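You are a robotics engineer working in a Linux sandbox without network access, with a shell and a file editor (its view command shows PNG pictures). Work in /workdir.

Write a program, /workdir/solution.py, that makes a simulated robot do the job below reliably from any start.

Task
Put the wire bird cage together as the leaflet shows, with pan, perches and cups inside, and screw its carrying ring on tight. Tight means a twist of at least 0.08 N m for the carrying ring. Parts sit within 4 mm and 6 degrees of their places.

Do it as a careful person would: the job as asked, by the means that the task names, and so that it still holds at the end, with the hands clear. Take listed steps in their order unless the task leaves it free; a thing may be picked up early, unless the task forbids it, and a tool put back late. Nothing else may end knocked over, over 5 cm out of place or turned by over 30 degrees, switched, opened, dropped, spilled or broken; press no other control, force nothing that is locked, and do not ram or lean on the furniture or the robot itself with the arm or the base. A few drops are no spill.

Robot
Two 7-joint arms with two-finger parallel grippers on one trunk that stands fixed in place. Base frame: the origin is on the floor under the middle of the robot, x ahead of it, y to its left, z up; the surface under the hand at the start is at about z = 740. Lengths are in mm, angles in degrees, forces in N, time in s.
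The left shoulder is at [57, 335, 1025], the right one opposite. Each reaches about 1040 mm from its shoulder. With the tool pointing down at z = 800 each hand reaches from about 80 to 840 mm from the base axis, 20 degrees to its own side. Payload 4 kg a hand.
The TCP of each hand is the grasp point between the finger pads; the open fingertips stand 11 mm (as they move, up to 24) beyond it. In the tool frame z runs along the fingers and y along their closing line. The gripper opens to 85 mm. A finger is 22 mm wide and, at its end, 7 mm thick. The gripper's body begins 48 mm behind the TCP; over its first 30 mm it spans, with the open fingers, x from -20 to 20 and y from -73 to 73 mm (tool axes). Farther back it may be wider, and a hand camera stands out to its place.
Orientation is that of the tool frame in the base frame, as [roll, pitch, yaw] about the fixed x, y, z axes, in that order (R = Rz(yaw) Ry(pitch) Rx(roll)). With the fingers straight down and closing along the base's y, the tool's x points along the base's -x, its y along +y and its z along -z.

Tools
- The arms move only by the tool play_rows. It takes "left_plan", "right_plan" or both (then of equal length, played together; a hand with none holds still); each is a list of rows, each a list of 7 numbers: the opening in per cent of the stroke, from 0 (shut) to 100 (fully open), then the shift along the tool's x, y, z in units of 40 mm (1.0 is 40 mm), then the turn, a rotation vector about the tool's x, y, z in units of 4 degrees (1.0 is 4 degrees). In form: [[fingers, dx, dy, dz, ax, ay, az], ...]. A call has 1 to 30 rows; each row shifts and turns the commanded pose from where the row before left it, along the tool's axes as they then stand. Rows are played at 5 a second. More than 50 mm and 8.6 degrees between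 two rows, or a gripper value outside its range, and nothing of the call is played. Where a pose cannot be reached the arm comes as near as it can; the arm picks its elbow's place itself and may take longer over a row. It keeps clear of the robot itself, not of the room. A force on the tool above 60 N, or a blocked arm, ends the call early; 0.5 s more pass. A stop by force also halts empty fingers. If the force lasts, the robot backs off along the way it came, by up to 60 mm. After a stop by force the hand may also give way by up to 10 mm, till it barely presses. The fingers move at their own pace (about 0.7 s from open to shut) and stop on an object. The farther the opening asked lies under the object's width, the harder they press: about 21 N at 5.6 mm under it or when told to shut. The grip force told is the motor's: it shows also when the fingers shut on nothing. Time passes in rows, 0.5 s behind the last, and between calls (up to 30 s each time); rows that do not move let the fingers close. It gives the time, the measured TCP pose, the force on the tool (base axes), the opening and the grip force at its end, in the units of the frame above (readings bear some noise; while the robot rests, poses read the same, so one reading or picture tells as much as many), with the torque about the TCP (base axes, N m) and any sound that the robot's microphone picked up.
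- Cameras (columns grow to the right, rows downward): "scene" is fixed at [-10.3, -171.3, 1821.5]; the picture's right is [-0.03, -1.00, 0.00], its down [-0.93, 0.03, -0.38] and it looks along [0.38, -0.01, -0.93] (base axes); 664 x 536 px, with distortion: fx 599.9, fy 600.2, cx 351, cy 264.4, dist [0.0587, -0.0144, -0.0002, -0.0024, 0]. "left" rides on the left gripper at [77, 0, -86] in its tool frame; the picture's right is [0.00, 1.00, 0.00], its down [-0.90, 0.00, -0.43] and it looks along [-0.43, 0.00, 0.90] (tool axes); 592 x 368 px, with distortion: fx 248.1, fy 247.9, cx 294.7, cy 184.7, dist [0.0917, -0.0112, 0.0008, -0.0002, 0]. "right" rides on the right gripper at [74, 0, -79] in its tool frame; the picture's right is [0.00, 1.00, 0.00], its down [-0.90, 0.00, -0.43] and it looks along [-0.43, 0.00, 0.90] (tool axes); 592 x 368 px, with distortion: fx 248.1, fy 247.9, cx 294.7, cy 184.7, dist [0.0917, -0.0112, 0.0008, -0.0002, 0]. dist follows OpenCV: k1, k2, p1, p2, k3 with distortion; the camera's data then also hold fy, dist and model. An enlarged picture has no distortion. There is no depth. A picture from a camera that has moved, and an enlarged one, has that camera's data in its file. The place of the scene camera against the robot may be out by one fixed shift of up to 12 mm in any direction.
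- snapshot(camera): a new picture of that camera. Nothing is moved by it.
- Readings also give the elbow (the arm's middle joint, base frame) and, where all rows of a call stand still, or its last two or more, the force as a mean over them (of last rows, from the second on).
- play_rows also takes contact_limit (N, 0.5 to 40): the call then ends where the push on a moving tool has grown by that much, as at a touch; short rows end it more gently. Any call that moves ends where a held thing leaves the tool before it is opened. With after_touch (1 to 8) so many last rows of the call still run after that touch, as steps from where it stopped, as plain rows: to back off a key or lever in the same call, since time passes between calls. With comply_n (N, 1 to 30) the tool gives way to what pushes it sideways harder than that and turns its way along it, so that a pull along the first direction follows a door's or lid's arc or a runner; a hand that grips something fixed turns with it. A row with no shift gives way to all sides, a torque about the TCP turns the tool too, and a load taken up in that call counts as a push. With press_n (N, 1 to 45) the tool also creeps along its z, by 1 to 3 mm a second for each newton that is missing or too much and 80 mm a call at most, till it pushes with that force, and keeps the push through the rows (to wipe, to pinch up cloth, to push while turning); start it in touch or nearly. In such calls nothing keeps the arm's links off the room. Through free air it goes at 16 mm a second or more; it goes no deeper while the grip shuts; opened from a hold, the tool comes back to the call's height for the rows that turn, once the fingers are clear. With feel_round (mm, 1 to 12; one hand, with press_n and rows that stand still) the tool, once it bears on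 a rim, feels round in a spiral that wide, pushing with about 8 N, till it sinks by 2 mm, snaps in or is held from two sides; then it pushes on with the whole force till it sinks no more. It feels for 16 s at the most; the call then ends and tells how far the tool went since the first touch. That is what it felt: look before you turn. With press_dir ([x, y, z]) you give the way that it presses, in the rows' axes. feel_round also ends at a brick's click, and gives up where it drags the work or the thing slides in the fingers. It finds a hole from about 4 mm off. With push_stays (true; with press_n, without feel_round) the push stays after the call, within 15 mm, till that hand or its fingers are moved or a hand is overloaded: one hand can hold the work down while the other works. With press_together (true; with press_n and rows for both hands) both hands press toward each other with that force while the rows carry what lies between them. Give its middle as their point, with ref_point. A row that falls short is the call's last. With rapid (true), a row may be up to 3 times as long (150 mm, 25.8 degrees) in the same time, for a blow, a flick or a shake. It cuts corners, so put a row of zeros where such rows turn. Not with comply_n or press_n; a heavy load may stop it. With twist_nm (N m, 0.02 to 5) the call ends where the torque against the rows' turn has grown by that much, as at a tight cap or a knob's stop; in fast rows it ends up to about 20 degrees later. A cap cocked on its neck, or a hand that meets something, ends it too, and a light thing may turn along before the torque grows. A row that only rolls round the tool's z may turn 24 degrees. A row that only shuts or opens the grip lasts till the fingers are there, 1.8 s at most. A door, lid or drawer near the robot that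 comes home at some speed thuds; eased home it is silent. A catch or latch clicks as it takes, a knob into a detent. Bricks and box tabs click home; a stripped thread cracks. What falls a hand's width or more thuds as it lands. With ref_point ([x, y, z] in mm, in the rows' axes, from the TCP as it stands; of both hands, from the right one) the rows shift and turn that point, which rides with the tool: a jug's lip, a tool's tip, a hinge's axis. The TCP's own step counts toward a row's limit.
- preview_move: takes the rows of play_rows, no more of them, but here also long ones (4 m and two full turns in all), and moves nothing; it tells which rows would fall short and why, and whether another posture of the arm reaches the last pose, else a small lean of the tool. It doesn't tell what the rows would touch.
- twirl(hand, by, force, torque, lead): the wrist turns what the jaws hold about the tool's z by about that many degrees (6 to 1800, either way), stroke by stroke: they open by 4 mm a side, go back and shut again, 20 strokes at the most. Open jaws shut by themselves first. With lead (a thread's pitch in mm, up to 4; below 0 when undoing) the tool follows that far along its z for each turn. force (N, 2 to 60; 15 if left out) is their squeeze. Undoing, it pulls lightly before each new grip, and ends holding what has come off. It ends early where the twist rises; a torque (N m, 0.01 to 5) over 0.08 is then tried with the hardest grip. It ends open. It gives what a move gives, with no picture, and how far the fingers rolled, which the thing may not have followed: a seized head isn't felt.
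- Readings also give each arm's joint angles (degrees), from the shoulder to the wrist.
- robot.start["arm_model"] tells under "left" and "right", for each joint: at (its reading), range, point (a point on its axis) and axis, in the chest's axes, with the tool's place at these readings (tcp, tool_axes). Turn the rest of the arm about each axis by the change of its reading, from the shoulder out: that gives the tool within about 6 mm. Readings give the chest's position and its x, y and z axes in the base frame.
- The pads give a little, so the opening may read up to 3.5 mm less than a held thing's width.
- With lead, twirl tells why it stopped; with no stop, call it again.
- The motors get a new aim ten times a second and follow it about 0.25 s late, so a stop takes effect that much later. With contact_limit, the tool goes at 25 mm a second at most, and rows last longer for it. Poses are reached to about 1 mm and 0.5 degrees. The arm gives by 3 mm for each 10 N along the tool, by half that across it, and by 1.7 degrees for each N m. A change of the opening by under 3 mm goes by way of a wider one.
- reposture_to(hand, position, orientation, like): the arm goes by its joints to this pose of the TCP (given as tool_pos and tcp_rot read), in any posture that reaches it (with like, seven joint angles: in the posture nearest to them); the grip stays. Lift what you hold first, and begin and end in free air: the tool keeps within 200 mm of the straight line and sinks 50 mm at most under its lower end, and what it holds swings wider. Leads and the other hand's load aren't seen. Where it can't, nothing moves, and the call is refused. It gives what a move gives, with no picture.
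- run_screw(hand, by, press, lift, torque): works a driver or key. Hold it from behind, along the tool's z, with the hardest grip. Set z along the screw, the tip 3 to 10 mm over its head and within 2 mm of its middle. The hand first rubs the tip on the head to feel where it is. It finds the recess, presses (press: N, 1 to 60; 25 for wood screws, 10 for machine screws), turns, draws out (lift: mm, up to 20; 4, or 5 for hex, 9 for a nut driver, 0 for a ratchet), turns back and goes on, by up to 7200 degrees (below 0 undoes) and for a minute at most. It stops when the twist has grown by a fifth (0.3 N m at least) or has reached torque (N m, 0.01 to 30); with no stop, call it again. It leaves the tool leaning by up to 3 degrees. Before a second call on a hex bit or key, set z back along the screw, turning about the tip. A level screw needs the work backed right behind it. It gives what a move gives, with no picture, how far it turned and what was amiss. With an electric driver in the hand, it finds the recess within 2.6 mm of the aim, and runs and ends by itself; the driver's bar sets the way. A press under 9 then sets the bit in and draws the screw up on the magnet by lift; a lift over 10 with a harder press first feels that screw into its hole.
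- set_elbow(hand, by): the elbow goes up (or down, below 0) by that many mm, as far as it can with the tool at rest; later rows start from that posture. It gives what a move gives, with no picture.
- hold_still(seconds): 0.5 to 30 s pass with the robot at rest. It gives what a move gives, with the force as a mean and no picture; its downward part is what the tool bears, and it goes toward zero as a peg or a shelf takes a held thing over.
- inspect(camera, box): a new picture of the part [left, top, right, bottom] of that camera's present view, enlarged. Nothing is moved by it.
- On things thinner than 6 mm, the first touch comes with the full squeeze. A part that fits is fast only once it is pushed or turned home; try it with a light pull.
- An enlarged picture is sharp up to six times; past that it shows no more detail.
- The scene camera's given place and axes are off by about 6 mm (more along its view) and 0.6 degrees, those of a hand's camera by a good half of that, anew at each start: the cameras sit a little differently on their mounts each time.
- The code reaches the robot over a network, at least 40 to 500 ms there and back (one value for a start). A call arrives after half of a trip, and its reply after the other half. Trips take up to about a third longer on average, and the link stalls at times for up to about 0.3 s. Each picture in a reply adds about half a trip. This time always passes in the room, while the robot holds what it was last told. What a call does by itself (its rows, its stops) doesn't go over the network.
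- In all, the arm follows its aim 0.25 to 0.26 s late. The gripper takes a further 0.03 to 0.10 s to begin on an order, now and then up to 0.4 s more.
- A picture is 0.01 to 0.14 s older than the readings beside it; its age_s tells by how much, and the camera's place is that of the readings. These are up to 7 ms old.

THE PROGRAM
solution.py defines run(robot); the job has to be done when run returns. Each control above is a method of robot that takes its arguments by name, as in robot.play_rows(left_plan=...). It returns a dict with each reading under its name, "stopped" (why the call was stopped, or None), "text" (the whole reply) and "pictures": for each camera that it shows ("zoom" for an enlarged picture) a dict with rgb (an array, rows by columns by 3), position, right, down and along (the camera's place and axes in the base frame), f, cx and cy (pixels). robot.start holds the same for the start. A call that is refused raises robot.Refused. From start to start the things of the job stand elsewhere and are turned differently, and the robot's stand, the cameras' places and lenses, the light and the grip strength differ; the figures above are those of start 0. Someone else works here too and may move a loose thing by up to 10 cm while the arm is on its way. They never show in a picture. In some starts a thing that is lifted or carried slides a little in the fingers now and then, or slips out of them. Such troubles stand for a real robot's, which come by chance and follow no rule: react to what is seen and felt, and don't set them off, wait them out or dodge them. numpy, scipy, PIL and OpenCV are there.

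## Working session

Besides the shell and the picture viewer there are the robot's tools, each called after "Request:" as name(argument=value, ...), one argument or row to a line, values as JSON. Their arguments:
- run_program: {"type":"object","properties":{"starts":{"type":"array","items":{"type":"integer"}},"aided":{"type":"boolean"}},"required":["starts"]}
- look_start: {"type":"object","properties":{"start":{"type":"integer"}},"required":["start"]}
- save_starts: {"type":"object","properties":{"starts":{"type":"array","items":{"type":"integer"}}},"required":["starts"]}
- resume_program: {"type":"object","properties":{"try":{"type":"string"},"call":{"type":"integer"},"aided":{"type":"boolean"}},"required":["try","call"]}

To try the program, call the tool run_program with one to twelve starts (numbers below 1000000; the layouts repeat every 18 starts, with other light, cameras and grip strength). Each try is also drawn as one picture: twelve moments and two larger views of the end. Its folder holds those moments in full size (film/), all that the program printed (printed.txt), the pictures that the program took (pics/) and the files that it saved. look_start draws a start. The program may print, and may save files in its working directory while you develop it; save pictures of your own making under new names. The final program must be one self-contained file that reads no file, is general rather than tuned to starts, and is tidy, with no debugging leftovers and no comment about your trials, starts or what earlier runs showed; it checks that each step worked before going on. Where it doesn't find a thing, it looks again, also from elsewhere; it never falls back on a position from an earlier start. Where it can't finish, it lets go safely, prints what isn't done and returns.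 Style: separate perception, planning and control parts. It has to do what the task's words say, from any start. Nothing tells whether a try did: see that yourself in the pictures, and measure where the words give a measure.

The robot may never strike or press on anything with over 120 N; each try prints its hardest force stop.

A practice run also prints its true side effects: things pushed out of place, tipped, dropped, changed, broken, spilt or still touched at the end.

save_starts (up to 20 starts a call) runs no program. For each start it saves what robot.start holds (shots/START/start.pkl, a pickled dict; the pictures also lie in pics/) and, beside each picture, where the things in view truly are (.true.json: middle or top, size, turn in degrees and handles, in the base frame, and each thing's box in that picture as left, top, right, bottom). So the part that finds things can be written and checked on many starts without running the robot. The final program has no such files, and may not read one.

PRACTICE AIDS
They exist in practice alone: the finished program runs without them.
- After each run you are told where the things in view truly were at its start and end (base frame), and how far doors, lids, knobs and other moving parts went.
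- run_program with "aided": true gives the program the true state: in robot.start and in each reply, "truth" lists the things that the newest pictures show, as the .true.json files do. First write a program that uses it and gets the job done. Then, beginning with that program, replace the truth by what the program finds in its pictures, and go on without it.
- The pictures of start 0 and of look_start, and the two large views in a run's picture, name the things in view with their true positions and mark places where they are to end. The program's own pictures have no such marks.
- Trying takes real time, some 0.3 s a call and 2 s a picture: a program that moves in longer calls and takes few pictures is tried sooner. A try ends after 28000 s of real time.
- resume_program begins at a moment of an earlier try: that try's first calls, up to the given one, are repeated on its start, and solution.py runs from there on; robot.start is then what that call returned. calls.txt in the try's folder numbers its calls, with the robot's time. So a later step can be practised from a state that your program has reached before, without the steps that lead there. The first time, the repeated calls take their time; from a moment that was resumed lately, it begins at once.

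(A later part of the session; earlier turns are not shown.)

```bash
cd /workdir; cat src/a_geometry.py src/b_shapes.py
```

```text
import itertools
from dataclasses import dataclass, field
from functools import cached_property, lru_cache

import cv2
import numpy as np
from scipy.sparse.csgraph import dijkstra
from scipy.spatial.transform import Rotation


# ----------------------------------------------------------------------------
# Rigid frames (4 x 4 matrices; mm and degrees)
# ----------------------------------------------------------------------------

X, Y, Z = np.eye(3)
SAME = np.eye(4)


def frame(axes=np.eye(3), origin=(0, 0, 0)):
    result = np.eye(4)
    result[:3, :3] = axes
    result[:3, 3] = origin
    return result


def shift(x=0.0, y=0.0, z=0.0):
    return frame(origin=(x, y, z))


def turn(axis, degrees):
    return frame(Rotation.from_rotvec(np.multiply(axis, degrees), degrees=True).as_matrix())


def level(x, y, z, yaw):
    return shift(x, y, z) @ turn(Z, yaw)


def inverse(pose):
    return frame(pose[:3, :3].T, -pose[:3, :3].T @ pose[:3, 3])


def carry(pose, points):
    """Points of the frame `pose`, expressed in its parent."""
    return np.asarray(points, float) @ pose[:3, :3].T + pose[:3, 3]


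def from_twist(twist):
    """The frame for three shifts and a rotation vector."""
    return frame(Rotation.from_rotvec(twist[3:], degrees=True).as_matrix(), twist[:3])


def to_twist(pose):
    return np.r_[pose[:3, 3], Rotation.from_matrix(pose[:3, :3]).as_rotvec(degrees=True)]


def apart(first, second):
    """Distance and angle between two frames."""
    twist = to_twist(inverse(first) @ second)
    return np.linalg.norm(twist[:3]), np.linalg.norm(twist[3:])


def unit(vectors):
    vectors = np.asarray(vectors, float)
    return vectors / np.maximum(np.linalg.norm(vectors, axis=-1, keepdims=True), 1e-9)


def angle_between(first, second):
    return np.degrees(np.arccos(np.clip((unit(first) * unit(second)).sum(-1), -1, 1)))


def heading(vector):
    return np.degrees(np.arctan2(vector[1], vector[0]))


def lean(pose):
    """Angle between a frame's z and the vertical."""
    return angle_between(pose[:3, 2], Z)


def levelled(pose):
    return level(*pose[:3, 3], heading(pose[:3, 0]))


def wrapped(degrees, period=360):
    return (degrees + period / 2) % period - period / 2


# ----------------------------------------------------------------------------
# Perception: the shapes of the kit's parts and of the hand
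# ----------------------------------------------------------------------------

class Shape:
    """A rigid thing as the camera sees it: edges, wires, boxes and a body of revolution about z.

    `lines` are rows of two ends and a wire radius (0 for a plain edge); `boxes` and the
    `profile` of (radius, height) pairs are opaque; `bulk` are the boxes that a hand must avoid.
    """

    def __init__(self, lines=(), boxes=(), profile=(), bulk=None):
        self.lines = np.array(lines, float).reshape(-1, 7)
        self.boxes = np.array(boxes, float).reshape(-1, 2, 3)
        self.profile = np.array(profile, float).reshape(-1, 2)
        ends = np.vstack([self.lines[:, :3] - self.lines[:, 6:], self.lines[:, 3:6] + self.lines[:, 6:],
                          self.boxes.reshape(-1, 3),
                          *(np.c_[side * self.profile[:, [0, 0]], self.profile[:, 1]] for side in (-1, 1))])
        self.low, self.high = ends.min(0), ends.max(0)
        self.middle = (self.low + self.high) / 2
        self.corners = np.array(list(itertools.product(*zip(self.low, self.high))))
        self.bulk = np.array([(self.low, self.high)] if bulk is None else bulk, float)

    @cached_property
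    def skin(self):
        """Points all over the faces of the bulk."""
        points = []
        for low, high in self.bulk:
            grid = np.stack(np.meshgrid(*(np.linspace(a, b, 2 + int((b - a) // 16)) for a, b in zip(low, high))), -1)
            points.append(grid[((grid == low) | (grid == high)).any(-1)])
        return np.vstack(points)

    def distance(self, points):
        """How far the nearest of the points is from the bulk (negative inside)."""
        beyond = np.maximum(self.bulk[:, 0, None] - points, points - self.bulk[:, 1, None])
        return (np.linalg.norm(np.maximum(beyond, 0), axis=-1) + np.minimum(beyond.max(-1), 0)).min()

    def flanks(self, eye):
        """The straight sides of the body of revolution, as seen from `eye`."""
        lines = []
        for (r0, z0), (r1, z1) in zip(self.profile, self.profile[1:]):
            if z1 - z0 < 4:
                continue
            cosine = (r0 + (r1 - r0) * (eye[2] - z0) / (z1 - z0)) / max(np.hypot(*eye[:2]), 1e-6)
            if abs(cosine) < 1:
                for angle in np.arctan2(eye[1], eye[0]) + np.array([-1, 1]) * np.arccos(cosine):
                    c, s = np.cos(angle), np.sin(angle)
                    lines.append((r0 * c, r0 * s, z0, r1 * c, r1 * s, z1, 0))
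        return np.array(lines).reshape(-1, 7)

    def outline(self, eye, spacing):
        """Points, directions and wire radii along all lines that `eye` can see."""
        lines = np.vstack([self.lines, self.flanks(eye)])
        spans = lines[:, 3:6] - lines[:, :3]
        ends = np.cumsum(np.linalg.norm(spans, axis=1))
        walked = np.arange(spacing / 2, ends[-1], spacing)
        index = np.searchsorted(ends, walked)
        tangents = unit(spans)[index]
        points = lines[index, 3:6] - tangents * (ends[index] - walked)[:, None]
        seen = ~self.hides(points, eye)
        return points[seen], tangents[seen], lines[index, 6][seen]

    def hides(self, points, eye):
        """Which points have an opaque part of this shape between them and `eye`."""
        way = eye - points
        way = np.where(abs(way) < 1e-9, 1e-9, way)
        hidden = np.zeros(len(points), bool)
        for low, high in self.boxes:
            first, second = (low + 0.1 - points) / way, (high - 0.1 - points) / way
            enter, leave = np.minimum(first, second).max(1), np.maximum(first, second).min(1)
            hidden |= (leave > np.maximum(enter, 0)) & (enter < 1)
        if len(self.profile):
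            radii, heights = self.profile.T
            size = max(np.ptp(heights), radii.max())
            nearest = np.maximum(((np.array([0, 0, heights.mean()]) - points) * unit(way)).sum(1) - 1.2 * size, 0)
            steps = nearest[:, None] + np.r_[0.5, 1, np.linspace(2, 2.4 * size, 16)]
            probes = points[:, None] + unit(way)[:, None] * steps[..., None]
            wall = np.interp(probes[..., 2], heights, radii)
            between = (probes[..., 2] > heights[0] + 0.1) & (probes[..., 2] < heights[-1] - 0.1)
            hidden |= (between & (np.hypot(probes[..., 0], probes[..., 1]) < wall - 0.15)).any(1)
        return hidden


def chain(points, radius=0.0):
    return [(*a, *b, radius) for a, b in zip(points, points[1:])]


def loop(points, radius=0.0):
    return chain([*points, points[0]], radius)


def arc(radius, first, last, steps, pose=SAME):
    angles = np.radians(np.linspace(first, last, steps + 1))
    return list(carry(pose, np.c_[np.cos(angles), np.sin(angles), 0 * angles] * radius))


def circle(radius, pose=SAME, wire=0.0):
    return chain(arc(radius, 0, 360, 36, pose), wire)


def box(xs, ys, zs):
    return tuple(zip(sorted(xs), sorted(ys), sorted(zs)))


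def centred(half_x, half_y, zs):
    return box((-half_x, half_x), (-half_y, half_y), zs)


def lid(of_box, wire=0.0):
    """The four upper edges of a box."""
    (x0, y0, _), (x1, y1, z) = of_box
    return loop([(x0, y0, z), (x1, y0, z), (x1, y1, z), (x0, y1, z)], wire)


# The base's frame: origin under its middle, x along its length.
FLOOR_Z = 14.0
POST_TOP = 156.0
WALL_AT = (100.0, 70.0)

# A wall's frame: origin in the middle of its lower edge, x along it, y toward the inside of the cage.
WALL_HEIGHT, WIRE = 140.0, 1.5
HOOK_X, HOOK_Y, PERCH_Z = 40.0, 7.8, 91.0
HOLDER_X, HOLDER_Y, HOLDER_Z = 30.0, 22.7, 100.0

CUP_RADIUS, CUP_STEP, CUP_HEIGHT = 18.5, 16.0, 32.0
NUT_RADIUS, NUT_HEIGHT, LOOP_Z = 12.0, 12.0, 31.0
HUB_RADIUS, HUB_TOP, STUD_TOP = 12.5, 76.0, 85.0
PAN_HALF, PAN_HEIGHT = (90.3, 60.2), 18.0
BOARD_TOP = 9.0


def base_shape():
    """The plate with four posts; each post has a slot toward either neighbour."""
    plate = centred(117.1, 87.1, (0, FLOOR_Z - 0.9))
    lines, boxes, bulk = lid(plate), [plate], [plate]
    inner, bottom, slot, outer = -7.9, -3.45, 2.12, 7.9
    section = np.array([(outer, outer), (inner, outer), (inner, slot), (bottom, slot), (bottom, -slot),
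                        (inner, -slot), (inner, inner), (-slot, inner), (-slot, bottom), (slot, bottom),
                        (slot, inner), (outer, inner)])
    blocks = np.array([(bottom, outer, bottom, outer), (inner, bottom, slot, outer), (slot, outer, inner, bottom),
                       (inner, -slot, inner, -slot), (inner, outer, inner, outer)])
    for sides in itertools.product((-1, 1), repeat=2):
        corners = (section + WALL_AT) * sides
        lines += loop([(x, y, POST_TOP) for x, y in corners])
        lines += [(x, y, FLOOR_Z + 20, x, y, POST_TOP - 2, 0) for x, y in corners[[0, 1, 2, 5, 6, 7, 10, 11]]]
        *pieces, post = (box((block[:2] + WALL_AT[0]) * sides[0], (block[2:] + WALL_AT[1]) * sides[1],
                             (FLOOR_Z, POST_TOP)) for block in blocks)
        boxes += pieces
        bulk.append(post)
    return Shape(lines, boxes, bulk=bulk)


def wall_shape(half_width, fittings):
    """A wire frame with upright bars, two rails and the wires of its fittings."""
    end, top, bars = half_width - WIRE, WALL_HEIGHT - WIRE, int(half_width / 14)
    lines = loop([(-end, 0, WIRE), (end, 0, WIRE), (end, 0, top), (-end, 0, top)], WIRE)
    lines += [(x, 0, 4, x, 0, top - 3, 0.8) for x in 13.32 * np.arange(-bars, bars + 1)]
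    lines += [(3 - end, 0, z, end - 3, 0, z, 1.05) for z in (30, 100)]
    extra = Shape(fittings)
    return Shape(lines + fittings, bulk=[centred(half_width, WIRE, (0, WALL_HEIGHT)), (extra.low, extra.high)])


def hook_wires():
    bend = [(-9.5, 0, 11), *arc(6.8, 180, 360, 6, turn(X, 90)), (9.5, 0, 11)]
    return [line for x in (-HOOK_X, HOOK_X) for line in chain(list(carry(shift(x, HOOK_Y, PERCH_Z + 1), bend)), 1.0)]


def holder_wires():
    return [line for x in (-HOLDER_X, HOLDER_X) for line in circle(17, shift(x, HOLDER_Y, HOLDER_Z), 1.0)]


def door_wires():
    return loop([(33.4, 0, 30), *arc(33.4, 0, 180, 12, shift(z=79.8) @ turn(X, 90)), (-33.4, 0, 30)], 1.9)


def roof_shape():
    """A frame with a dome of wires that meet under the hub."""
    rim = 9.7
    outer, inner = centred(110.9, 80.9, (0, rim)), centred(96.8, 66.8, (0, rim))
    lines = lid(outer) + lid(inner) + lid(centred(110.9, 80.9, (0, 0))) + lid(centred(73.8, 51.7, (0, 42.1)), 0.9)
    lines += circle(HUB_RADIUS, shift(z=HUB_TOP)) + circle(17, shift(z=57.8))
    dome = [(99, 69, 31), (88, 61, 43), (74, 52, 51), (52, 36, 58), (13, 13, STUD_TOP)]
    boxes = [box((-110.9, 110.9), (side * 66.8, side * 80.9), (0, rim)) for side in (-1, 1)]
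    boxes += [box((side * 96.8, side * 110.9), (-80.9, 80.9), (0, rim)) for side in (-1, 1)]
    return Shape(lines, boxes, [(17, 54), (17, 57.8), (HUB_RADIUS, 57.8), (HUB_RADIUS, HUB_TOP)],
                 [outer] + [centred(x, y, (0, z)) for x, y, z in dome])


def pan_shape():
    corner = 6.0
    rim = [point for k, sides in enumerate([(1, 1), (-1, 1), (-1, -1), (1, -1)]) for point in
           arc(corner, 90 * k, 90 * k + 90, 3, shift(*np.multiply(np.subtract(PAN_HALF, corner), sides), PAN_HEIGHT))]
    return Shape(loop(rim), [centred(PAN_HALF[0] - 1, PAN_HALF[1] - 1, (0, PAN_HEIGHT - 1))])


def cup_shape():
    lines = circle(10.8) + circle(CUP_RADIUS, shift(z=CUP_STEP))
    lines += circle(CUP_RADIUS, shift(z=CUP_HEIGHT)) + circle(16.1, shift(z=CUP_HEIGHT))
    return Shape(lines, profile=[(10.8, 0), (14.7, 8), (14.7, CUP_STEP), (CUP_RADIUS, CUP_STEP),
                                 (CUP_RADIUS, CUP_HEIGHT)])


def ring_shape():
    """A knurled nut under a loop that stands in its x-z plane."""
    lines = circle(NUT_RADIUS) + circle(NUT_RADIUS, shift(z=NUT_HEIGHT))
    lines += circle(16, shift(z=LOOP_Z) @ turn(X, 90), 2.2)
    return Shape(lines, profile=[(NUT_RADIUS, 0), (NUT_RADIUS, NUT_HEIGHT), (5, 15)])


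def perch_shape():
    """A rod along z, with its origin in the middle."""
    return Shape(circle(5, shift(z=-67)) + circle(5, shift(z=67)), profile=[(5, -67), (5, 67)])


RACK_SLOTS = (-115.0, -40.0, 55.4, 125.5)
RACK_MIDDLE = -35.0
RACK_PERCHES = (72.0, 115.0)


def rack_shape():
    """The board with a pair of rails for each wall and two cradles for each perch."""
    board = centred(140, 165, (0, BOARD_TOP))
    rails = [box((RACK_MIDDLE - 55, RACK_MIDDLE + 55), (y + 2.45 * side, y + 11 * side), (BOARD_TOP, 31))
             for y in RACK_SLOTS for side in (-1, 1)]
    cradles = [box((x - 10, x + 10), (y - 5, y + 5), (BOARD_TOP, 26)) for x in RACK_PERCHES for y in (-35, -125)]
    return Shape([line for solid in [board] + rails for line in lid(solid)], [board] + rails,
                 bulk=[board] + rails + cradles)


BASE, ROOF, PAN, CUP = base_shape(), roof_shape(), pan_shape(), cup_shape()
RING, PERCH, RACK = ring_shape(), perch_shape(), rack_shape()
LONG_WALL = wall_shape(95.85, hook_wires())
RINGED_WALL = wall_shape(65.85, holder_wires())
DOOR_WALL = wall_shape(65.85, door_wires())

FULL_GAP = 85.0


def fingertip(gap):
    """How far the fingertips stand beyond the TCP at an opening."""
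    return np.sqrt(57.5 ** 2 - (gap / 2 - 5.7) ** 2) - 33.1


def pads_shape():
    """The edges of the open finger pads that the hand's own camera sees, in the tool frame."""
    tip, root, lines = 8.7, -28.7, []
    for side in (-1, 1):
        face, seam, back = side * 42.55, side * 44.03, side * 49.07
        lines += [(8, face, tip, -8, face, tip, 0), (-10.92, face, tip - 3, -10.92, face, root + 4, 0)]
        lines += [(10.92, y, tip - 5, 10.92, y, root + 2, 0) for y in (seam, back)]
        lines += [(10.92, seam, z, 10.92, back, z, 0) for z in (tip - 3.43, root)]
    return Shape(lines)


PADS = pads_shape()


@lru_cache(maxsize=None)
def hand_shape(gap):
    """The gripper, its camera and the wrist, in the tool frame."""
    half, tip = gap / 2, fingertip(gap)
    solids = [centred(40, 44, (-135, -80)), box((-58, -30), (-16, 16), (-135, -74)), centred(48, 48, (-355, -125))]
    knuckle, crank = np.array([half + 32, tip - 48]), np.array([max(half + 32, 65), -61 - 0.28 * gap])
    links = np.linspace(knuckle, crank, 4)
    for side in (-1, 1):
        solids += [box((-11, 11), (side * half, side * (half + 7)), (tip - 40, tip)),
                   box((-7, 7), (side * (half + 7), side * (half + 13)), (tip - 42, tip - 9)),
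                   box((-19, 19), (side * half, side * (half + 18)), (tip - 58, tip - 40)),
                   box((-19, 19), (side * max(half - 22, 0), side * (half + 18)), (-98, tip - 56))]
        solids += [box((-11, 11), (side * half, side * out), (-98, front + 2))
                   for out, front in zip(links[1:, 0], links[:-1, 1])]
    camera = [box((60, 102), (-15, 15), (-112, -72)), box((30, 92), (-47, 47), (-175, -108))]
    return Shape(boxes=solids, bulk=solids + camera)
```

```bash
cd /workdir; cat src/c_fitting.py
```

```text
# ----------------------------------------------------------------------------
# Perception: fitting a shape's outline to pictures
# ----------------------------------------------------------------------------

class View:
    """A picture without distortion and the frame of its camera (x right, y down, z ahead).

    `screens` are the (pose, shape) pairs of the hands, which hide what lies behind them.
    """

    def __init__(self, picture, pose, screens=()):
        self.rgb, self.focal = picture["rgb"], picture["f"]
        self.centre = np.array([picture["cx"], picture["cy"]]) - 0.5
        self.size = np.array(self.rgb.shape[1::-1])
        self.pose, self.eye, self.screens = pose, pose[:3, 3], list(screens)

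    @cached_property
    def smooth(self):
        return cv2.GaussianBlur(self.rgb.astype(np.float32), (0, 0), 0.8)

    def project(self, points):
        """Pixels and depths of points."""
        local = carry(inverse(self.pose), points)
        depth = np.maximum(local[..., 2], 1e-3)
        return local[..., :2] / depth[..., None] * self.focal + self.centre, depth

    def ray(self, pixels):
        flat = (np.asarray(pixels, float) - self.centre) / self.focal
        return unit(np.concatenate([flat, np.ones_like(flat[..., :1])], -1) @ self.pose[:3, :3].T)

    def at_height(self, pixels, height):
        ray = self.ray(pixels)
        return self.eye + ray * (height - self.eye[2]) / np.minimum(ray[..., 2:], -1e-3)

    def shows(self, points, others=()):
        """Which points are inside the picture and hidden neither by a hand nor by `others`."""
        pixels, depth = self.project(points)
        seen = (depth > 30) & np.all((pixels > 3) & (pixels < self.size - 4), axis=-1)
        for pose, shape in [*self.screens, *others]:
            back = inverse(pose)
            seen[seen] = ~shape.hides(carry(back, points[seen]), carry(back, self.eye))
        return seen


class Trace:
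    """The outline of a shape at a pose in one view, with the edge strength across it."""

    MOST_POINTS = 600

    def __init__(self, view, shape, pose, others=()):
        self.view = view
        eye = carry(inverse(pose), view.eye)
        spacing = np.clip(4 * np.linalg.norm(eye - shape.middle) / view.focal, 0.5, 5)
        points, tangents, radii = shape.outline(eye, spacing)
        pixels, depth = view.project(carry(pose, points))
        run = view.project(carry(pose, points + 0.2 * tangents))[0] - pixels
        broadside = np.linalg.norm(run, axis=1) * depth / view.focal > 0.04
        keep = np.flatnonzero(view.shows(carry(pose, points), others) & broadside)
        if len(keep) > self.MOST_POINTS:
            keep = keep[np.linspace(0, len(keep) - 1, self.MOST_POINTS).astype(int)]
        self.points, self.pixels, self.along = points[keep], pixels[keep], unit(run[keep])
        self.across = self.along[:, ::-1] * [1, -1]
        self.scale = view.focal / depth[keep]
        self.half_width = radii[keep] * self.scale
        self.trust, self.found = np.zeros(len(keep)), self.pixels

    def __len__(self):
        return len(self.points)

    def strength(self, reach):
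        """Edge strength (0 to 1) at whole-pixel offsets from -reach to reach across each point."""
        wire = np.where(self.half_width > 0, np.hypot(self.half_width, 0.8), 0)[:, None]

        def slope(offsets):
            rise = 0
            for along, side in itertools.product((-1.5, 0, 1.5), (-1, 1)):
                at = (self.pixels[:, None] + (offsets + 0.7 * side)[..., None] * self.across[:, None]
                      + along * self.along[:, None]).astype(np.float32)
                rise = rise + side * cv2.remap(self.view.smooth, at[..., 0], at[..., 1], cv2.INTER_LINEAR,
                                               borderMode=cv2.BORDER_REPLICATE)
            return np.linalg.norm(rise, axis=-1) / 3

        offsets = np.arange(-reach, reach + 1.0)
        value = slope(offsets - wire)
        if wire.any():
            value = np.sqrt(value * slope(offsets + wire))
        return value / (value + 25)

    def match(self, tolerance):
        """Finds the best edge within about `tolerance` mm of each point."""
        spread = np.maximum(tolerance * self.scale, 1.0)
        reach = int(np.ceil(2 * spread.max())) + 1
        value = self.strength(reach)
        left, middle, right = value[:, :-2], value[:, 1:-1], value[:, 2:]
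        offsets = np.arange(1 - reach, reach) + 0.5 * (right - left) / np.maximum(2 * middle - left - right, 1e-6)
        peak = (middle >= left) & (middle > right) & (middle > 0.2)
        merit = np.where(peak, middle * np.exp(-0.5 * np.minimum((offsets / spread[:, None]) ** 2, 50)), 0)
        rows, best = np.arange(len(self)), merit.argmax(1)
        self.trust = np.where(merit[rows, best] > 0.02, middle[rows, best], 0)
        self.found = self.pixels + np.where(self.trust > 0, offsets[rows, best], 0)[:, None] * self.across

    def misfit(self, pose):
        """How far (px) each point lies from its matched edge at that pose."""
        return ((self.view.project(carry(pose, self.points))[0] - self.found) * self.across).sum(1)

    def on_edge(self, pose):
        return (self.trust > 0) & (abs(self.misfit(pose)) < np.maximum(0.45 * self.scale, 0.9))

    def rates(self, pose):
        """Pixels across the outline for a small twist of the shape."""
        relative = inverse(self.view.pose) @ pose
        local = carry(relative, self.points)
        flat = local[:, :2] / local[:, 2:]
        pull = np.c_[self.across, -(self.across * flat).sum(1)] * self.view.focal / local[:, 2:] @ relative[:3, :3]
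        return np.c_[pull, np.radians(np.cross(self.points, pull))]


@dataclass
class Fit:
    """Where a shape was found. `quality` is the share of its outline that lies on edges."""
    pose: np.ndarray
    quality: float = 0.0
    traces: list = field(default_factory=list)


def leeway(spread, about=SAME):
    """The twists by which a shape may be off: `spread` (three shifts, three turns) in its frame `about`."""
    axes = about[:3, :3]
    swing = np.radians(np.cross(about[:3, 3], axes.T).T)
    return np.block([[axes, swing], [np.zeros((3, 3)), axes]]) * np.maximum(spread, 1e-3)


def trace_all(views, shape, pose, others=()):
    traces = (Trace(view, shape, pose, others) for view in views)
    return [trace for trace in traces if len(trace) >= 8]


def search(traces, pose, play):
    """The pose with the strongest outline within the leeway `play` of the given one."""
    random = np.random.default_rng(0)
    rates = [trace.rates(pose) @ play for trace in traces]
    reaches = [int(np.clip(2.5 * np.linalg.norm(rate, axis=1).max(), 4, 150)) for rate in rates]
    profiles = [trace.strength(reach).astype(np.float32) for trace, reach in zip(traces, reaches)]
    profiles = [profile - cv2.blur(profile, (41, 1)) * 0.7 for profile in profiles]
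    in_mm = np.vstack([rate / trace.scale[:, None] for rate, trace in zip(rates, traces)])
    stiffness = in_mm.T @ in_mm / len(in_mm)
    tries = np.vstack([np.zeros(6), random.normal(size=(2000, 6))])
    for blur in np.geomspace(max(0.22 * np.sqrt(np.trace(stiffness)), 0.3), 0.2, 7):
        score = -0.003 * (tries ** 2).sum(1)
        for trace, rate, reach, profile in zip(traces, rates, reaches, profiles):
            soft = cv2.GaussianBlur(profile, (0, 1), max(blur * np.median(trace.scale), 0.5))
            rows = np.arange(0, len(trace), 2)
            columns = np.clip(np.rint(tries @ rate[rows].T).astype(int) + reach, 0, 2 * reach)
            score = score + soft[rows, columns].sum(1) * 2 / len(in_mm)
        best = tries[np.argsort(-score)[:80]]
        jitter = np.linalg.cholesky(np.linalg.inv(stiffness / blur ** 2 + 4 * np.eye(6)))
        tries = np.vstack([best, np.repeat(best, 8, 0) + 0.6 * random.normal(size=(640, 6)) @ jitter.T])
    return pose @ from_twist(play @ best[0])


def adjust(traces, pose, guess, play, tolerance):
    """Robust least squares on matched traces, held loosely to the guess."""
    for softening in (2, 1, 1):
        normal, pull = np.eye(6), -np.linalg.solve(play, to_twist(inverse(guess) @ pose))
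        for trace in traces:
            misfit, rate = trace.misfit(pose), trace.rates(pose) @ play
            outlying = misfit / np.maximum(0.5 * tolerance * trace.scale, 0.6) / softening
            weight = trace.trust / (0.25 + (0.15 * trace.scale) ** 2) / (1 + outlying ** 2) * min(1, 150 / len(trace))
            normal = normal + rate.T @ (rate * weight[:, None])
            pull = pull - rate.T @ (misfit * weight)
        pose = pose @ from_twist(play @ np.linalg.solve(normal, pull))
    return pose


def locate(views, shape, guess, play, others=()):
    """Finds a shape within the leeway `play` of a guess. `others` are (pose, shape) pairs that may hide it."""
    pose = guess
    for share in (1, 0.3):
        traces = trace_all(views, shape, pose, others)
        if not traces:
            return Fit(guess)
        pose = search(traces, pose, play * share)
    for tolerance in (0.8, 0.5, 0.35):
        traces = trace_all(views, shape, pose, others)
        if not traces:
            return Fit(guess)
        for trace in traces:
            trace.match(tolerance)
        pose = adjust(traces, pose, guess, play, tolerance)
    return Fit(pose, np.concatenate([trace.on_edge(pose) for trace in traces]).mean(), traces)
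```

```bash
cd /workdir; cat src/e_planning.py src/f_control.py
```

```text
# ----------------------------------------------------------------------------
# Planning: what an arm reaches, and free ways for a hand
# ----------------------------------------------------------------------------

DOWN = frame(np.diag([-1.0, 1.0, -1.0]))
LINK_RADIUS = 50.0
MARGIN = 20.0


class Reach:
    """An arm seen as shoulder, elbow and wrist."""

    def __init__(self, model, chest):
        points = carry(chest, model["point"])
        self.shoulder = points[1]
        self.upper, self.fore = np.linalg.norm(points[3] - points[1]), np.linalg.norm(points[5] - points[3])
        self.hand = np.linalg.norm(carry(chest, model["tcp"]) - points[5])
        tool = chest[:3, :3] @ np.array(model["tool_axes"]).T
        self.roll_sign = np.sign(tool[:, 2] @ chest[:3, :3] @ model["axis"][6])
        self.roll_zero = model["at"][6] + self.roll_sign * heading((points[5] - points[3]) @ tool)
        self.most_bend, self.most_roll = model["range"][5][1], model["range"][6][1]

    def joints(self, pose, raised=Z):
        """The elbow and the wrist, with the elbow swung toward `raised`."""
        wrist = carry(pose, [0, 0, -self.hand])
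        span = np.linalg.norm(wrist - self.shoulder)
        line = (wrist - self.shoulder) / span
        along = min((self.upper ** 2 - self.fore ** 2 + span ** 2) / (2 * span), self.upper)
        aside = unit(raised - line * (raised @ line)) * np.sqrt(self.upper ** 2 - along ** 2)
        return self.shoulder + along * line + aside, wrist

    def roll(self, pose, raised=Z):
        """The angle of the last joint."""
        elbow, wrist = self.joints(pose, raised)
        return wrapped(self.roll_zero - self.roll_sign * heading((wrist - elbow) @ pose[:3, :3]))

    def strain(self, pose):
        """0 for an easy pose, about 1 near a joint's limit and infinite beyond."""
        elbow, wrist = self.joints(pose)
        span, full = np.linalg.norm(wrist - self.shoulder), self.upper + self.fore
        bend = angle_between(wrist - elbow, pose[:3, 2])
        excess = np.array([(span - 0.85 * full) / (0.125 * full), (0.48 * full - span) / (0.13 * full),
                           (bend - self.most_bend + 22) / 18, (35 - bend) / 23, (230 - wrist[0]) / 150])
        return np.inf if excess.max() > 1 else (np.maximum(excess, 0) ** 2).sum()

    def effort(self, pose):
        """The strain, and more where the last joint nears the end of its range."""
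        return self.strain(pose) + max(abs(self.roll(pose)) - 135, 0) / 30


def between(start, end, shares, whole_turns=0):
    """Poses on the way: the tool's axis swings straight over while the tool rolls about it."""
    swing = unit(np.cross(start[:3, 2], end[:3, 2])) * angle_between(start[:3, 2], end[:3, 2])
    roll = heading(end[:3, 0] @ (turn(swing, 1) @ start)[:3, :3]) + 360 * whole_turns
    return [frame((turn(swing, share) @ start @ turn(Z, roll * share))[:3, :3],
                  start[:3, 3] + share * (end[:3, 3] - start[:3, 3])) for share in shares]


def stride(start, end, whole_turns=0, step=45.0, angle=8.0):
    """Poses a row apart from `start` to `end`, setting off and arriving gently."""
    distance, turned = apart(start, between(start, end, [0.05], whole_turns)[0])
    rows = 20 * max(distance / step, turned / angle)
    for count in itertools.count(1):
        ramp = np.arange(1.0, count + 1)
        lengths = np.minimum(np.minimum(ramp, ramp[::-1]) ** 1.5 / 5, 1)
        if lengths.sum() >= rows:
            return between(start, end, np.cumsum(lengths) / lengths.sum(), whole_turns)


def limb(start, end):
    """An arm's link as an obstacle."""
    along = unit(end - start)
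    across = unit(np.cross(along, Z + 0.01 * Y))
    return (frame(np.c_[across, np.cross(along, across), along], start),
            Shape(boxes=[centred(LINK_RADIUS, LINK_RADIUS, (0, np.linalg.norm(end - start)))]))


def clearance(points, obstacles, table, enough=60.0):
    """The least distance, up to `enough`, from points to the table and to (pose, shape) obstacles."""
    least = min(points[:, 2].min() - table, enough)
    for pose, shape in obstacles:
        local = carry(inverse(pose), points)
        near = np.all((local > shape.low - enough) & (local < shape.high + enough), axis=1)
        if near.any():
            least = min(least, shape.distance(local[near]))
    return least


class Mover:
    """A hand with its load among obstacles. `skin` holds their outer points in the tool frame."""

    def __init__(self, reach, skin, obstacles, table):
        self.reach, self.skin, self.obstacles, self.table = reach, skin, obstacles, table

    def room(self, pose):
        forearm = np.linspace(*self.reach.joints(pose), 8)
        return min(clearance(carry(pose, self.skin), self.obstacles, self.table),
                   clearance(forearm, self.obstacles, self.table, 60 + LINK_RADIUS) - LINK_RADIUS)

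    def turns(self, start, end, raised, roll):
        """The whole turns to add on the way so that the last joint, now at `roll`, stays within its range."""
        def final_roll(turns):
            poses = between(start, end, np.linspace(0, 1, 13), turns)
            rolls = np.unwrap([roll, *(self.reach.roll(pose, raised) for pose in poses)], period=360)
            return abs(rolls[-1]) + 0.1 * abs(rolls[-1] - rolls[0])
        return min((0, -1, 1), key=final_roll)

    def escape(self, pose):
        """The nearest pose with the full margin that a straight move reaches from `pose`."""
        ways = sorted(itertools.product((0, -25, 25), (0, -25, 25), (0, 30, 80, 150)), key=np.linalg.norm)
        poses = (shift(*way) @ pose for way in ways)
        return next((end for end in poses if self.room(end) > MARGIN and self.passes(pose, end, 0)), pose)

    def stopovers(self, pose):
        """Free poses near `pose`, above it and nearer to the arm's easy reach."""
        pose = self.escape(pose)
        easy = self.reach.shoulder + (330, -np.sign(self.reach.shoulder[1]) * 100, 0)
        inward = unit((easy - pose[:3, 3]) * (1, 1, 0))
        poses = (shift(*(inward * back + Z * rise)) @ pose
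                 for rise, back in itertools.product((0, 30, 70, 130, 200, 280), (0, 60, 140, 240)))
        most_roll = max(abs(self.reach.roll(pose)) + 5, 160)
        return [pose for pose in poses if np.isfinite(self.reach.strain(pose))
                and abs(self.reach.roll(pose)) < most_roll and self.room(pose) > MARGIN]

    def passes(self, start, end, turns):
        """Whether a leg is in reach and keeps its margin, which may be less near a tight end."""
        poses = stride(start, end, turns, 30, 10)
        if not all(np.isfinite(self.reach.strain(pose)) for pose in poses[1:]):
            return False
        ends = [(pose[:3, 3], self.room(pose) - 1.5) for pose in (start, end)]
        return all(self.room(pose) > min(MARGIN, *(room + 0.1 * np.linalg.norm(pose[:3, 3] - at) for at, room in ends))
                   for pose in poses[::2] + poses[1::2])

    def way(self, start, goal, raised, roll):
        """Legs (end pose, whole turns) of the quickest free way from `start` to `goal`, or None."""
        turns = self.turns(start, goal, raised, roll)
        if self.passes(start, goal, turns):
            return [(goal, turns)]
        outward, inward = [start, *self.stopovers(start)], [*self.stopovers(goal), goal]
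        poses = outward + inward
        places, late = np.array([pose[:3, 3] for pose in poses]), np.arange(len(poses)) >= len(outward)
        turning = len(stride(start, frame(goal[:3, :3], start[:3, 3]), turns))
        lengths = np.linalg.norm(places[:, None] - places, axis=-1) / 45
        costs = 3 + 0.3 * lengths + np.maximum(lengths, turning * (late[:, None] != late))
        costs[late[:, None] & ~late] = 0
        free = {}
        while len(free) < 400:
            previous = dijkstra(costs, indices=0, return_predecessors=True)[1]
            if previous[-1] < 0:
                break
            path = [len(poses) - 1]
            while path[0]:
                path.insert(0, previous[path[0]])
            legs = [(a, b, turns * int(late[a] != late[b])) for a, b in zip(path, path[1:])]
            for a, b, leg_turns in legs:
                if (a, b) not in free:
                    free[a, b] = self.passes(poses[a], poses[b], leg_turns)
                costs[a, b] *= free[a, b]
            if all(free[a, b] for a, b, _ in legs):
                return [(poses[b], leg_turns) for _, b, leg_turns in legs]
        return None


def gaze(mount, target, bearing, elevation, distance):
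    """The tool pose whose camera looks at `target` from that direction, with the fingers above its line of sight."""
    outward = shift(*target) @ turn(Z, bearing) @ turn(Y, -elevation) @ shift(distance)
    return outward @ frame(np.c_[-Y, Z, -X]) @ inverse(mount)


# ----------------------------------------------------------------------------
# Planning: how each kind of part is held and set in
# ----------------------------------------------------------------------------

@dataclass(eq=False)
class Recipe:
    """Poses are in the part's frame, seats in the base's."""
    shape: Shape
    places: list            # for each place in the cage, the seats that fill it
    stances: list           # turns that leave the part looking the same
    grips: list             # pairs of a tool pose and its price
    width: float            # of the part between the fingers
    opening: float          # of the fingers on their way to and from the part
    entry: float            # height over the seat at which the cage begins to guide the part
    spots: list             # the points that have to be lined up
    slack: tuple            # how the part may sit askew in the fingers
    play: float             # how closely it has to be lined up
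    watched: bool = False   # whether the other hand's camera has to guide it
    aside: float = 0.0      # how far the hand steps aside so as not to see the part edge-on


def spins(count):
    return [turn(Z, 360 * k / count) for k in range(count)]


def wall_seat(quarter):
    return turn(Z, 90 * quarter) @ shift(0, -WALL_AT[1 - quarter % 2], FLOOR_Z)


def wall_recipe(shape, quarters):
    half = shape.high[0] - WIRE
    grips = [(shift(z=WALL_HEIGHT - 6) @ flip @ turn(Y, tilt) @ DOWN @ shift(z=-9), tilt / 100)
             for flip in spins(2) for tilt in (0, 15, 30, 45)]
    return Recipe(shape, [[wall_seat(quarter)] for quarter in quarters], [SAME], grips, 2.8, 28,
                  POST_TOP - FLOOR_Z, [(-half, 0, 0), (half, 0, 0)], (2.5, 2, 2.5, 1.5, 2, 0.7), 0.75, True, 55)


def cup_recipe(ringed_seat):
    places = [[ringed_seat @ shift(x, HOLDER_Y, HOLDER_Z + 1 - CUP_STEP) @ turn(Z, yaw) for yaw in (90, -90)]
              for x in (-HOLDER_X, HOLDER_X)]
    grip = shift(z=CUP_HEIGHT - 10 + fingertip(2 * CUP_RADIUS) - 2) @ DOWN
    return Recipe(CUP, places, spins(24), [(grip, 0)], 2 * CUP_RADIUS, 56, CUP_STEP, [(0, 0, 0)],
                  (2, 0.7, 2, 1, 3, 0), 0.9)


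LYING = turn(X, 90)
ROOF_SEAT = shift(z=POST_TOP - 8)

PAN_RECIPE = Recipe(PAN, [[shift(z=FLOOR_Z) @ spin for spin in spins(2)]], spins(2),
                    [(shift(0, PAN_HALF[1] - 0.5, PAN_HEIGHT + 10) @ flip @ DOWN @ shift(-20), 0) for flip in spins(2)],
                    2.5, 28, 6, [(-75, -45, PAN_HEIGHT), (75, -45, PAN_HEIGHT)], (2, 2, 2, 2.5, 2, 1), 0.9, watched=True)
LONG_RECIPE = wall_recipe(LONG_WALL, (0, 2))
DOOR_RECIPE = wall_recipe(DOOR_WALL, (1, 3))
RINGED_RECIPE = wall_recipe(RINGED_WALL, (1, 3))
PERCH_RECIPE = Recipe(PERCH, [[shift(x, 0, FLOOR_Z + PERCH_Z) @ spin @ LYING for spin in spins(2)]
                              for x in (-HOOK_X, HOOK_X)], [SAME, turn(Y, 180)],
                      [(inverse(LYING) @ turn(Z, 90) @ DOWN @ shift(z=-12), 0)], 10, 28,
                      POST_TOP - FLOOR_Z - PERCH_Z + 5, [(0, 0, -67), (0, 0, 67)], (2, 0.7, 2, 0.1, 2.5, 0.7), 0.9)
ROOF_RECIPE = Recipe(ROOF, [[ROOF_SEAT @ spin for spin in spins(2)]], spins(2),
                     [(shift(z=60 + fingertip(2 * HUB_RADIUS) - 1) @ spin @ DOWN, 0) for spin in spins(12)],
                     2 * HUB_RADIUS, 50, 8, [(-105, -75, 0), (105, 75, 0), (-105, 75, 0), (105, -75, 0)],
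                     (2, 0.7, 2, 1, 2, 2), 0.7, watched=True)


RING_RECIPE = Recipe(RING, [[ROOF_SEAT @ shift(z=HUB_TOP) @ spin for spin in spins(24)]], spins(2),
                     [(shift(z=NUT_HEIGHT + 3 + fingertip(4)) @ DOWN, 0)], 4.4, 36, STUD_TOP - HUB_TOP, [(0, 0, 0)],
                     (2, 0.5, 1, 0.7, 3, 0.5), 0.7)
# ----------------------------------------------------------------------------
# Control: moving an arm, and looking through its camera
# ----------------------------------------------------------------------------

STIFF = 30.0    # rows that would give way only at this force run straighter than plain ones


class Trouble(Exception):
    """A step did not go as planned."""


def camera_frame(picture):
    return frame(np.c_[picture["right"], picture["down"], picture["along"]], picture["position"])


class Arm:
    """One arm with its gripper and camera. `load` is the held part's shape and `grip` its pose in the tool frame."""

    def __init__(self, robot, side):
        start = robot.start
        self.robot, self.side, self.other = robot, side, None
        self.reach = Reach(start["arm_model"][side], frame(np.array(start["chest axes"]).T, start["chest position"]))
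        self.read(start)
        self.lens = start["pictures"][side]
        stated = inverse(self.pose) @ camera_frame(self.lens)
        self.mount = frame(Rotation.from_matrix(stated[:3, :3]).as_matrix(), stated[:3, 3])
        self.aim, self.opening, self.load, self.grip = self.pose, FULL_GAP, None, SAME

    def read(self, reply):
        def reading(name):
            return np.array(reply[f"{self.side}_{name}"], float)
        axes = Rotation.from_euler("xyz", reading("tcp_rot"), degrees=True).as_matrix()
        self.pose, self.elbow = frame(axes, reading("tool_pos")), reading("elbow")
        self.force, self.moment, self.gap = reading("wrist_force"), reading("moment"), float(reading("finger_gap"))
        self.joints = reading("joint angles")

    def call(self, control, **arguments):
        try:
            reply = getattr(self.robot, control)(**arguments)
        except self.robot.Refused as refusal:
            raise Trouble(f"{control} was refused: {refusal}") from refusal
        for arm in (self, self.other):
            if f"{arm.side}_tool_pos" in reply:
                arm.read(reply)
        return reply

    def play(self, poses, opening=None, **options):
        """Moves through poses, one a row. Returns why the arm stopped early, or None."""
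        self.opening = self.opening if opening is None else float(np.clip(opening, 0, FULL_GAP))
        steps = (to_twist(inverse(a) @ b) / [40, 40, 40, 4, 4, 4] for a, b in zip([self.aim, *poses], poses))
        rows = [[100 * self.opening / FULL_GAP, *map(float, step)] for step in steps]
        stopped = None
        while rows and not stopped:
            stopped = self.call("play_rows", **{f"{self.side}_plan": rows[:30]}, **options)["stopped"]
            rows = rows[30:]
        distance, angle = apart(self.pose, poses[-1])
        self.aim = self.pose if stopped or distance > 4 or angle > 1.5 else poses[-1]
        return stopped

    def follow(self, legs, opening=None):
        """Moves through free air along legs of (end pose, whole turns)."""
        poses = [self.aim]
        for end, turns in legs:
            if turns or max(apart(poses[-1], end)) > 0.05:
                poses += stride(poses[-1], end, turns)
        stopped = self.play(poses[1:] or poses, opening)
        distance, angle = apart(self.pose, poses[-1])
        if stopped or distance > 12 or angle > 5:
            raise Trouble(f"the {self.side} hand ended {distance:.0f} mm and {angle:.0f} degrees short: {stopped}")

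    def go(self, goal, opening=None):
        self.follow([(goal, 0)], opening)

    def nudge(self, goal, points, tolerance):
        """Brings points of the tool frame over their places at `goal`, as near as the arm's finest steps allow."""
        for attempt in range(8):
            errors = carry(goal, points) - carry(self.pose, points)
            turned = apart(self.pose, goal)[1] > 0.8 or abs(errors - errors.mean(0))[:, :2].max() > 0.45
            aside = np.linalg.norm(errors[:, :2], axis=1).max()
            if not turned and aside < tolerance + 0.05 * attempt and abs(errors[:, 2].mean()) < 1:
                break
            self.aim = self.pose
            self.play(stride(self.pose, goal if turned else shift(*errors.mean(0)) @ self.pose), comply_n=STIFF)

    def slide(self, way, opening=None):
        """Moves straight by `way` at a moderate pace."""
        stopped = self.play(stride(self.aim, shift(*way) @ self.aim, step=25), opening, comply_n=STIFF)
        if stopped:
            raise Trouble(f"the {self.side} hand was stopped: {stopped}")

    def feel(self, way, force):
        """Moves straight by `way` until the push has grown by `force`. Returns whether it touched."""
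        shares = np.linspace(0, 1, 2 + int(np.linalg.norm(way) / 6))[1:]
        poses = between(self.aim, shift(*way) @ self.aim, shares)
        return self.play(poses, comply_n=STIFF, contact_limit=force) is not None

    def press(self, force, poses, **options):
        """Pushes straight down with `force` while going through poses."""
        downward = [float(part) for part in -self.pose[2, :3]]
        stopped = self.play(poses, press_n=force, press_dir=downward, **options)
        self.aim = self.pose
        return stopped

    def fingers(self, opening):
        self.play([self.aim], opening)

    def window(self, points, margin):
        """The box of the camera's picture that holds the points, enlarged six times at most."""
        local = carry(inverse(self.pose @ self.mount), points)
        flat = np.clip(local[:, :2] / np.maximum(local[:, 2:], 20), -1.5, 1.5)
        squared, (k1, k2) = (flat ** 2).sum(1, keepdims=True), self.lens["dist"][:2]
        pixels = flat * (1 + k1 * squared + k2 * squared ** 2) * self.lens["f"] + (self.lens["cx"], self.lens["cy"])
        border = margin * self.lens["f"] / max(local[:, 2].mean(), 20)
        size = np.array(self.lens["rgb"].shape[1::-1])
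        low, high = np.clip(pixels.min(0) - border, 0, size), np.clip(pixels.max(0) + border, 0, size)
        half = size / 2 * np.clip(((high - low) / size).max(), 1 / 6, 1)
        middle = np.clip((low + high) / 2, half, size - half)
        return [int(round(edge)) for edge in (*(middle - half), *(middle + half))]

    def look(self, points, margin=10):
        """An enlarged view of the points."""
        picture = self.call("inspect", camera=self.side, box=self.window(points, margin))["pictures"]["zoom"]
        hands = [(arm.pose, hand_shape(round(arm.gap))) for arm in (self, self.other)]
        return View(picture, self.pose @ self.mount, hands)

    def calibrate(self):
        """Finds how the camera sits on the hand from its view of the open fingers."""
        view = self.look(carry(self.pose, PADS.corners), 5)
        view.screens = []
        play = leeway((2, 2, 2, 0.35, 0.35, 0.35), self.mount)
        for offset in [(0, 0, 0), *itertools.product((-3, 3), repeat=3)]:
            fit = locate([view], PADS, self.pose @ shift(*offset), play)
            if fit.quality > 0.85:
                self.mount = inverse(fit.pose) @ view.pose
                return True
        return False

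    def skin(self, opening=None):
        """The outer points of the hand and its load, in the tool frame."""
        hand = hand_shape(round(self.gap if opening is None else opening)).skin
        return hand if self.load is None else np.vstack([hand, carry(self.grip, self.load.skin)])

    def obstacles(self, pose=None):
        """The hand, its load and its links, as the other arm has to avoid them."""
        pose = self.pose if pose is None else pose
        elbow, wrist = self.reach.joints(pose, self.elbow - self.reach.shoulder)
        held = [] if self.load is None else [(pose @ self.grip, self.load)]
        return [(pose, hand_shape(round(self.gap))), limb(elbow, wrist), limb(self.reach.shoulder, elbow), *held]
```

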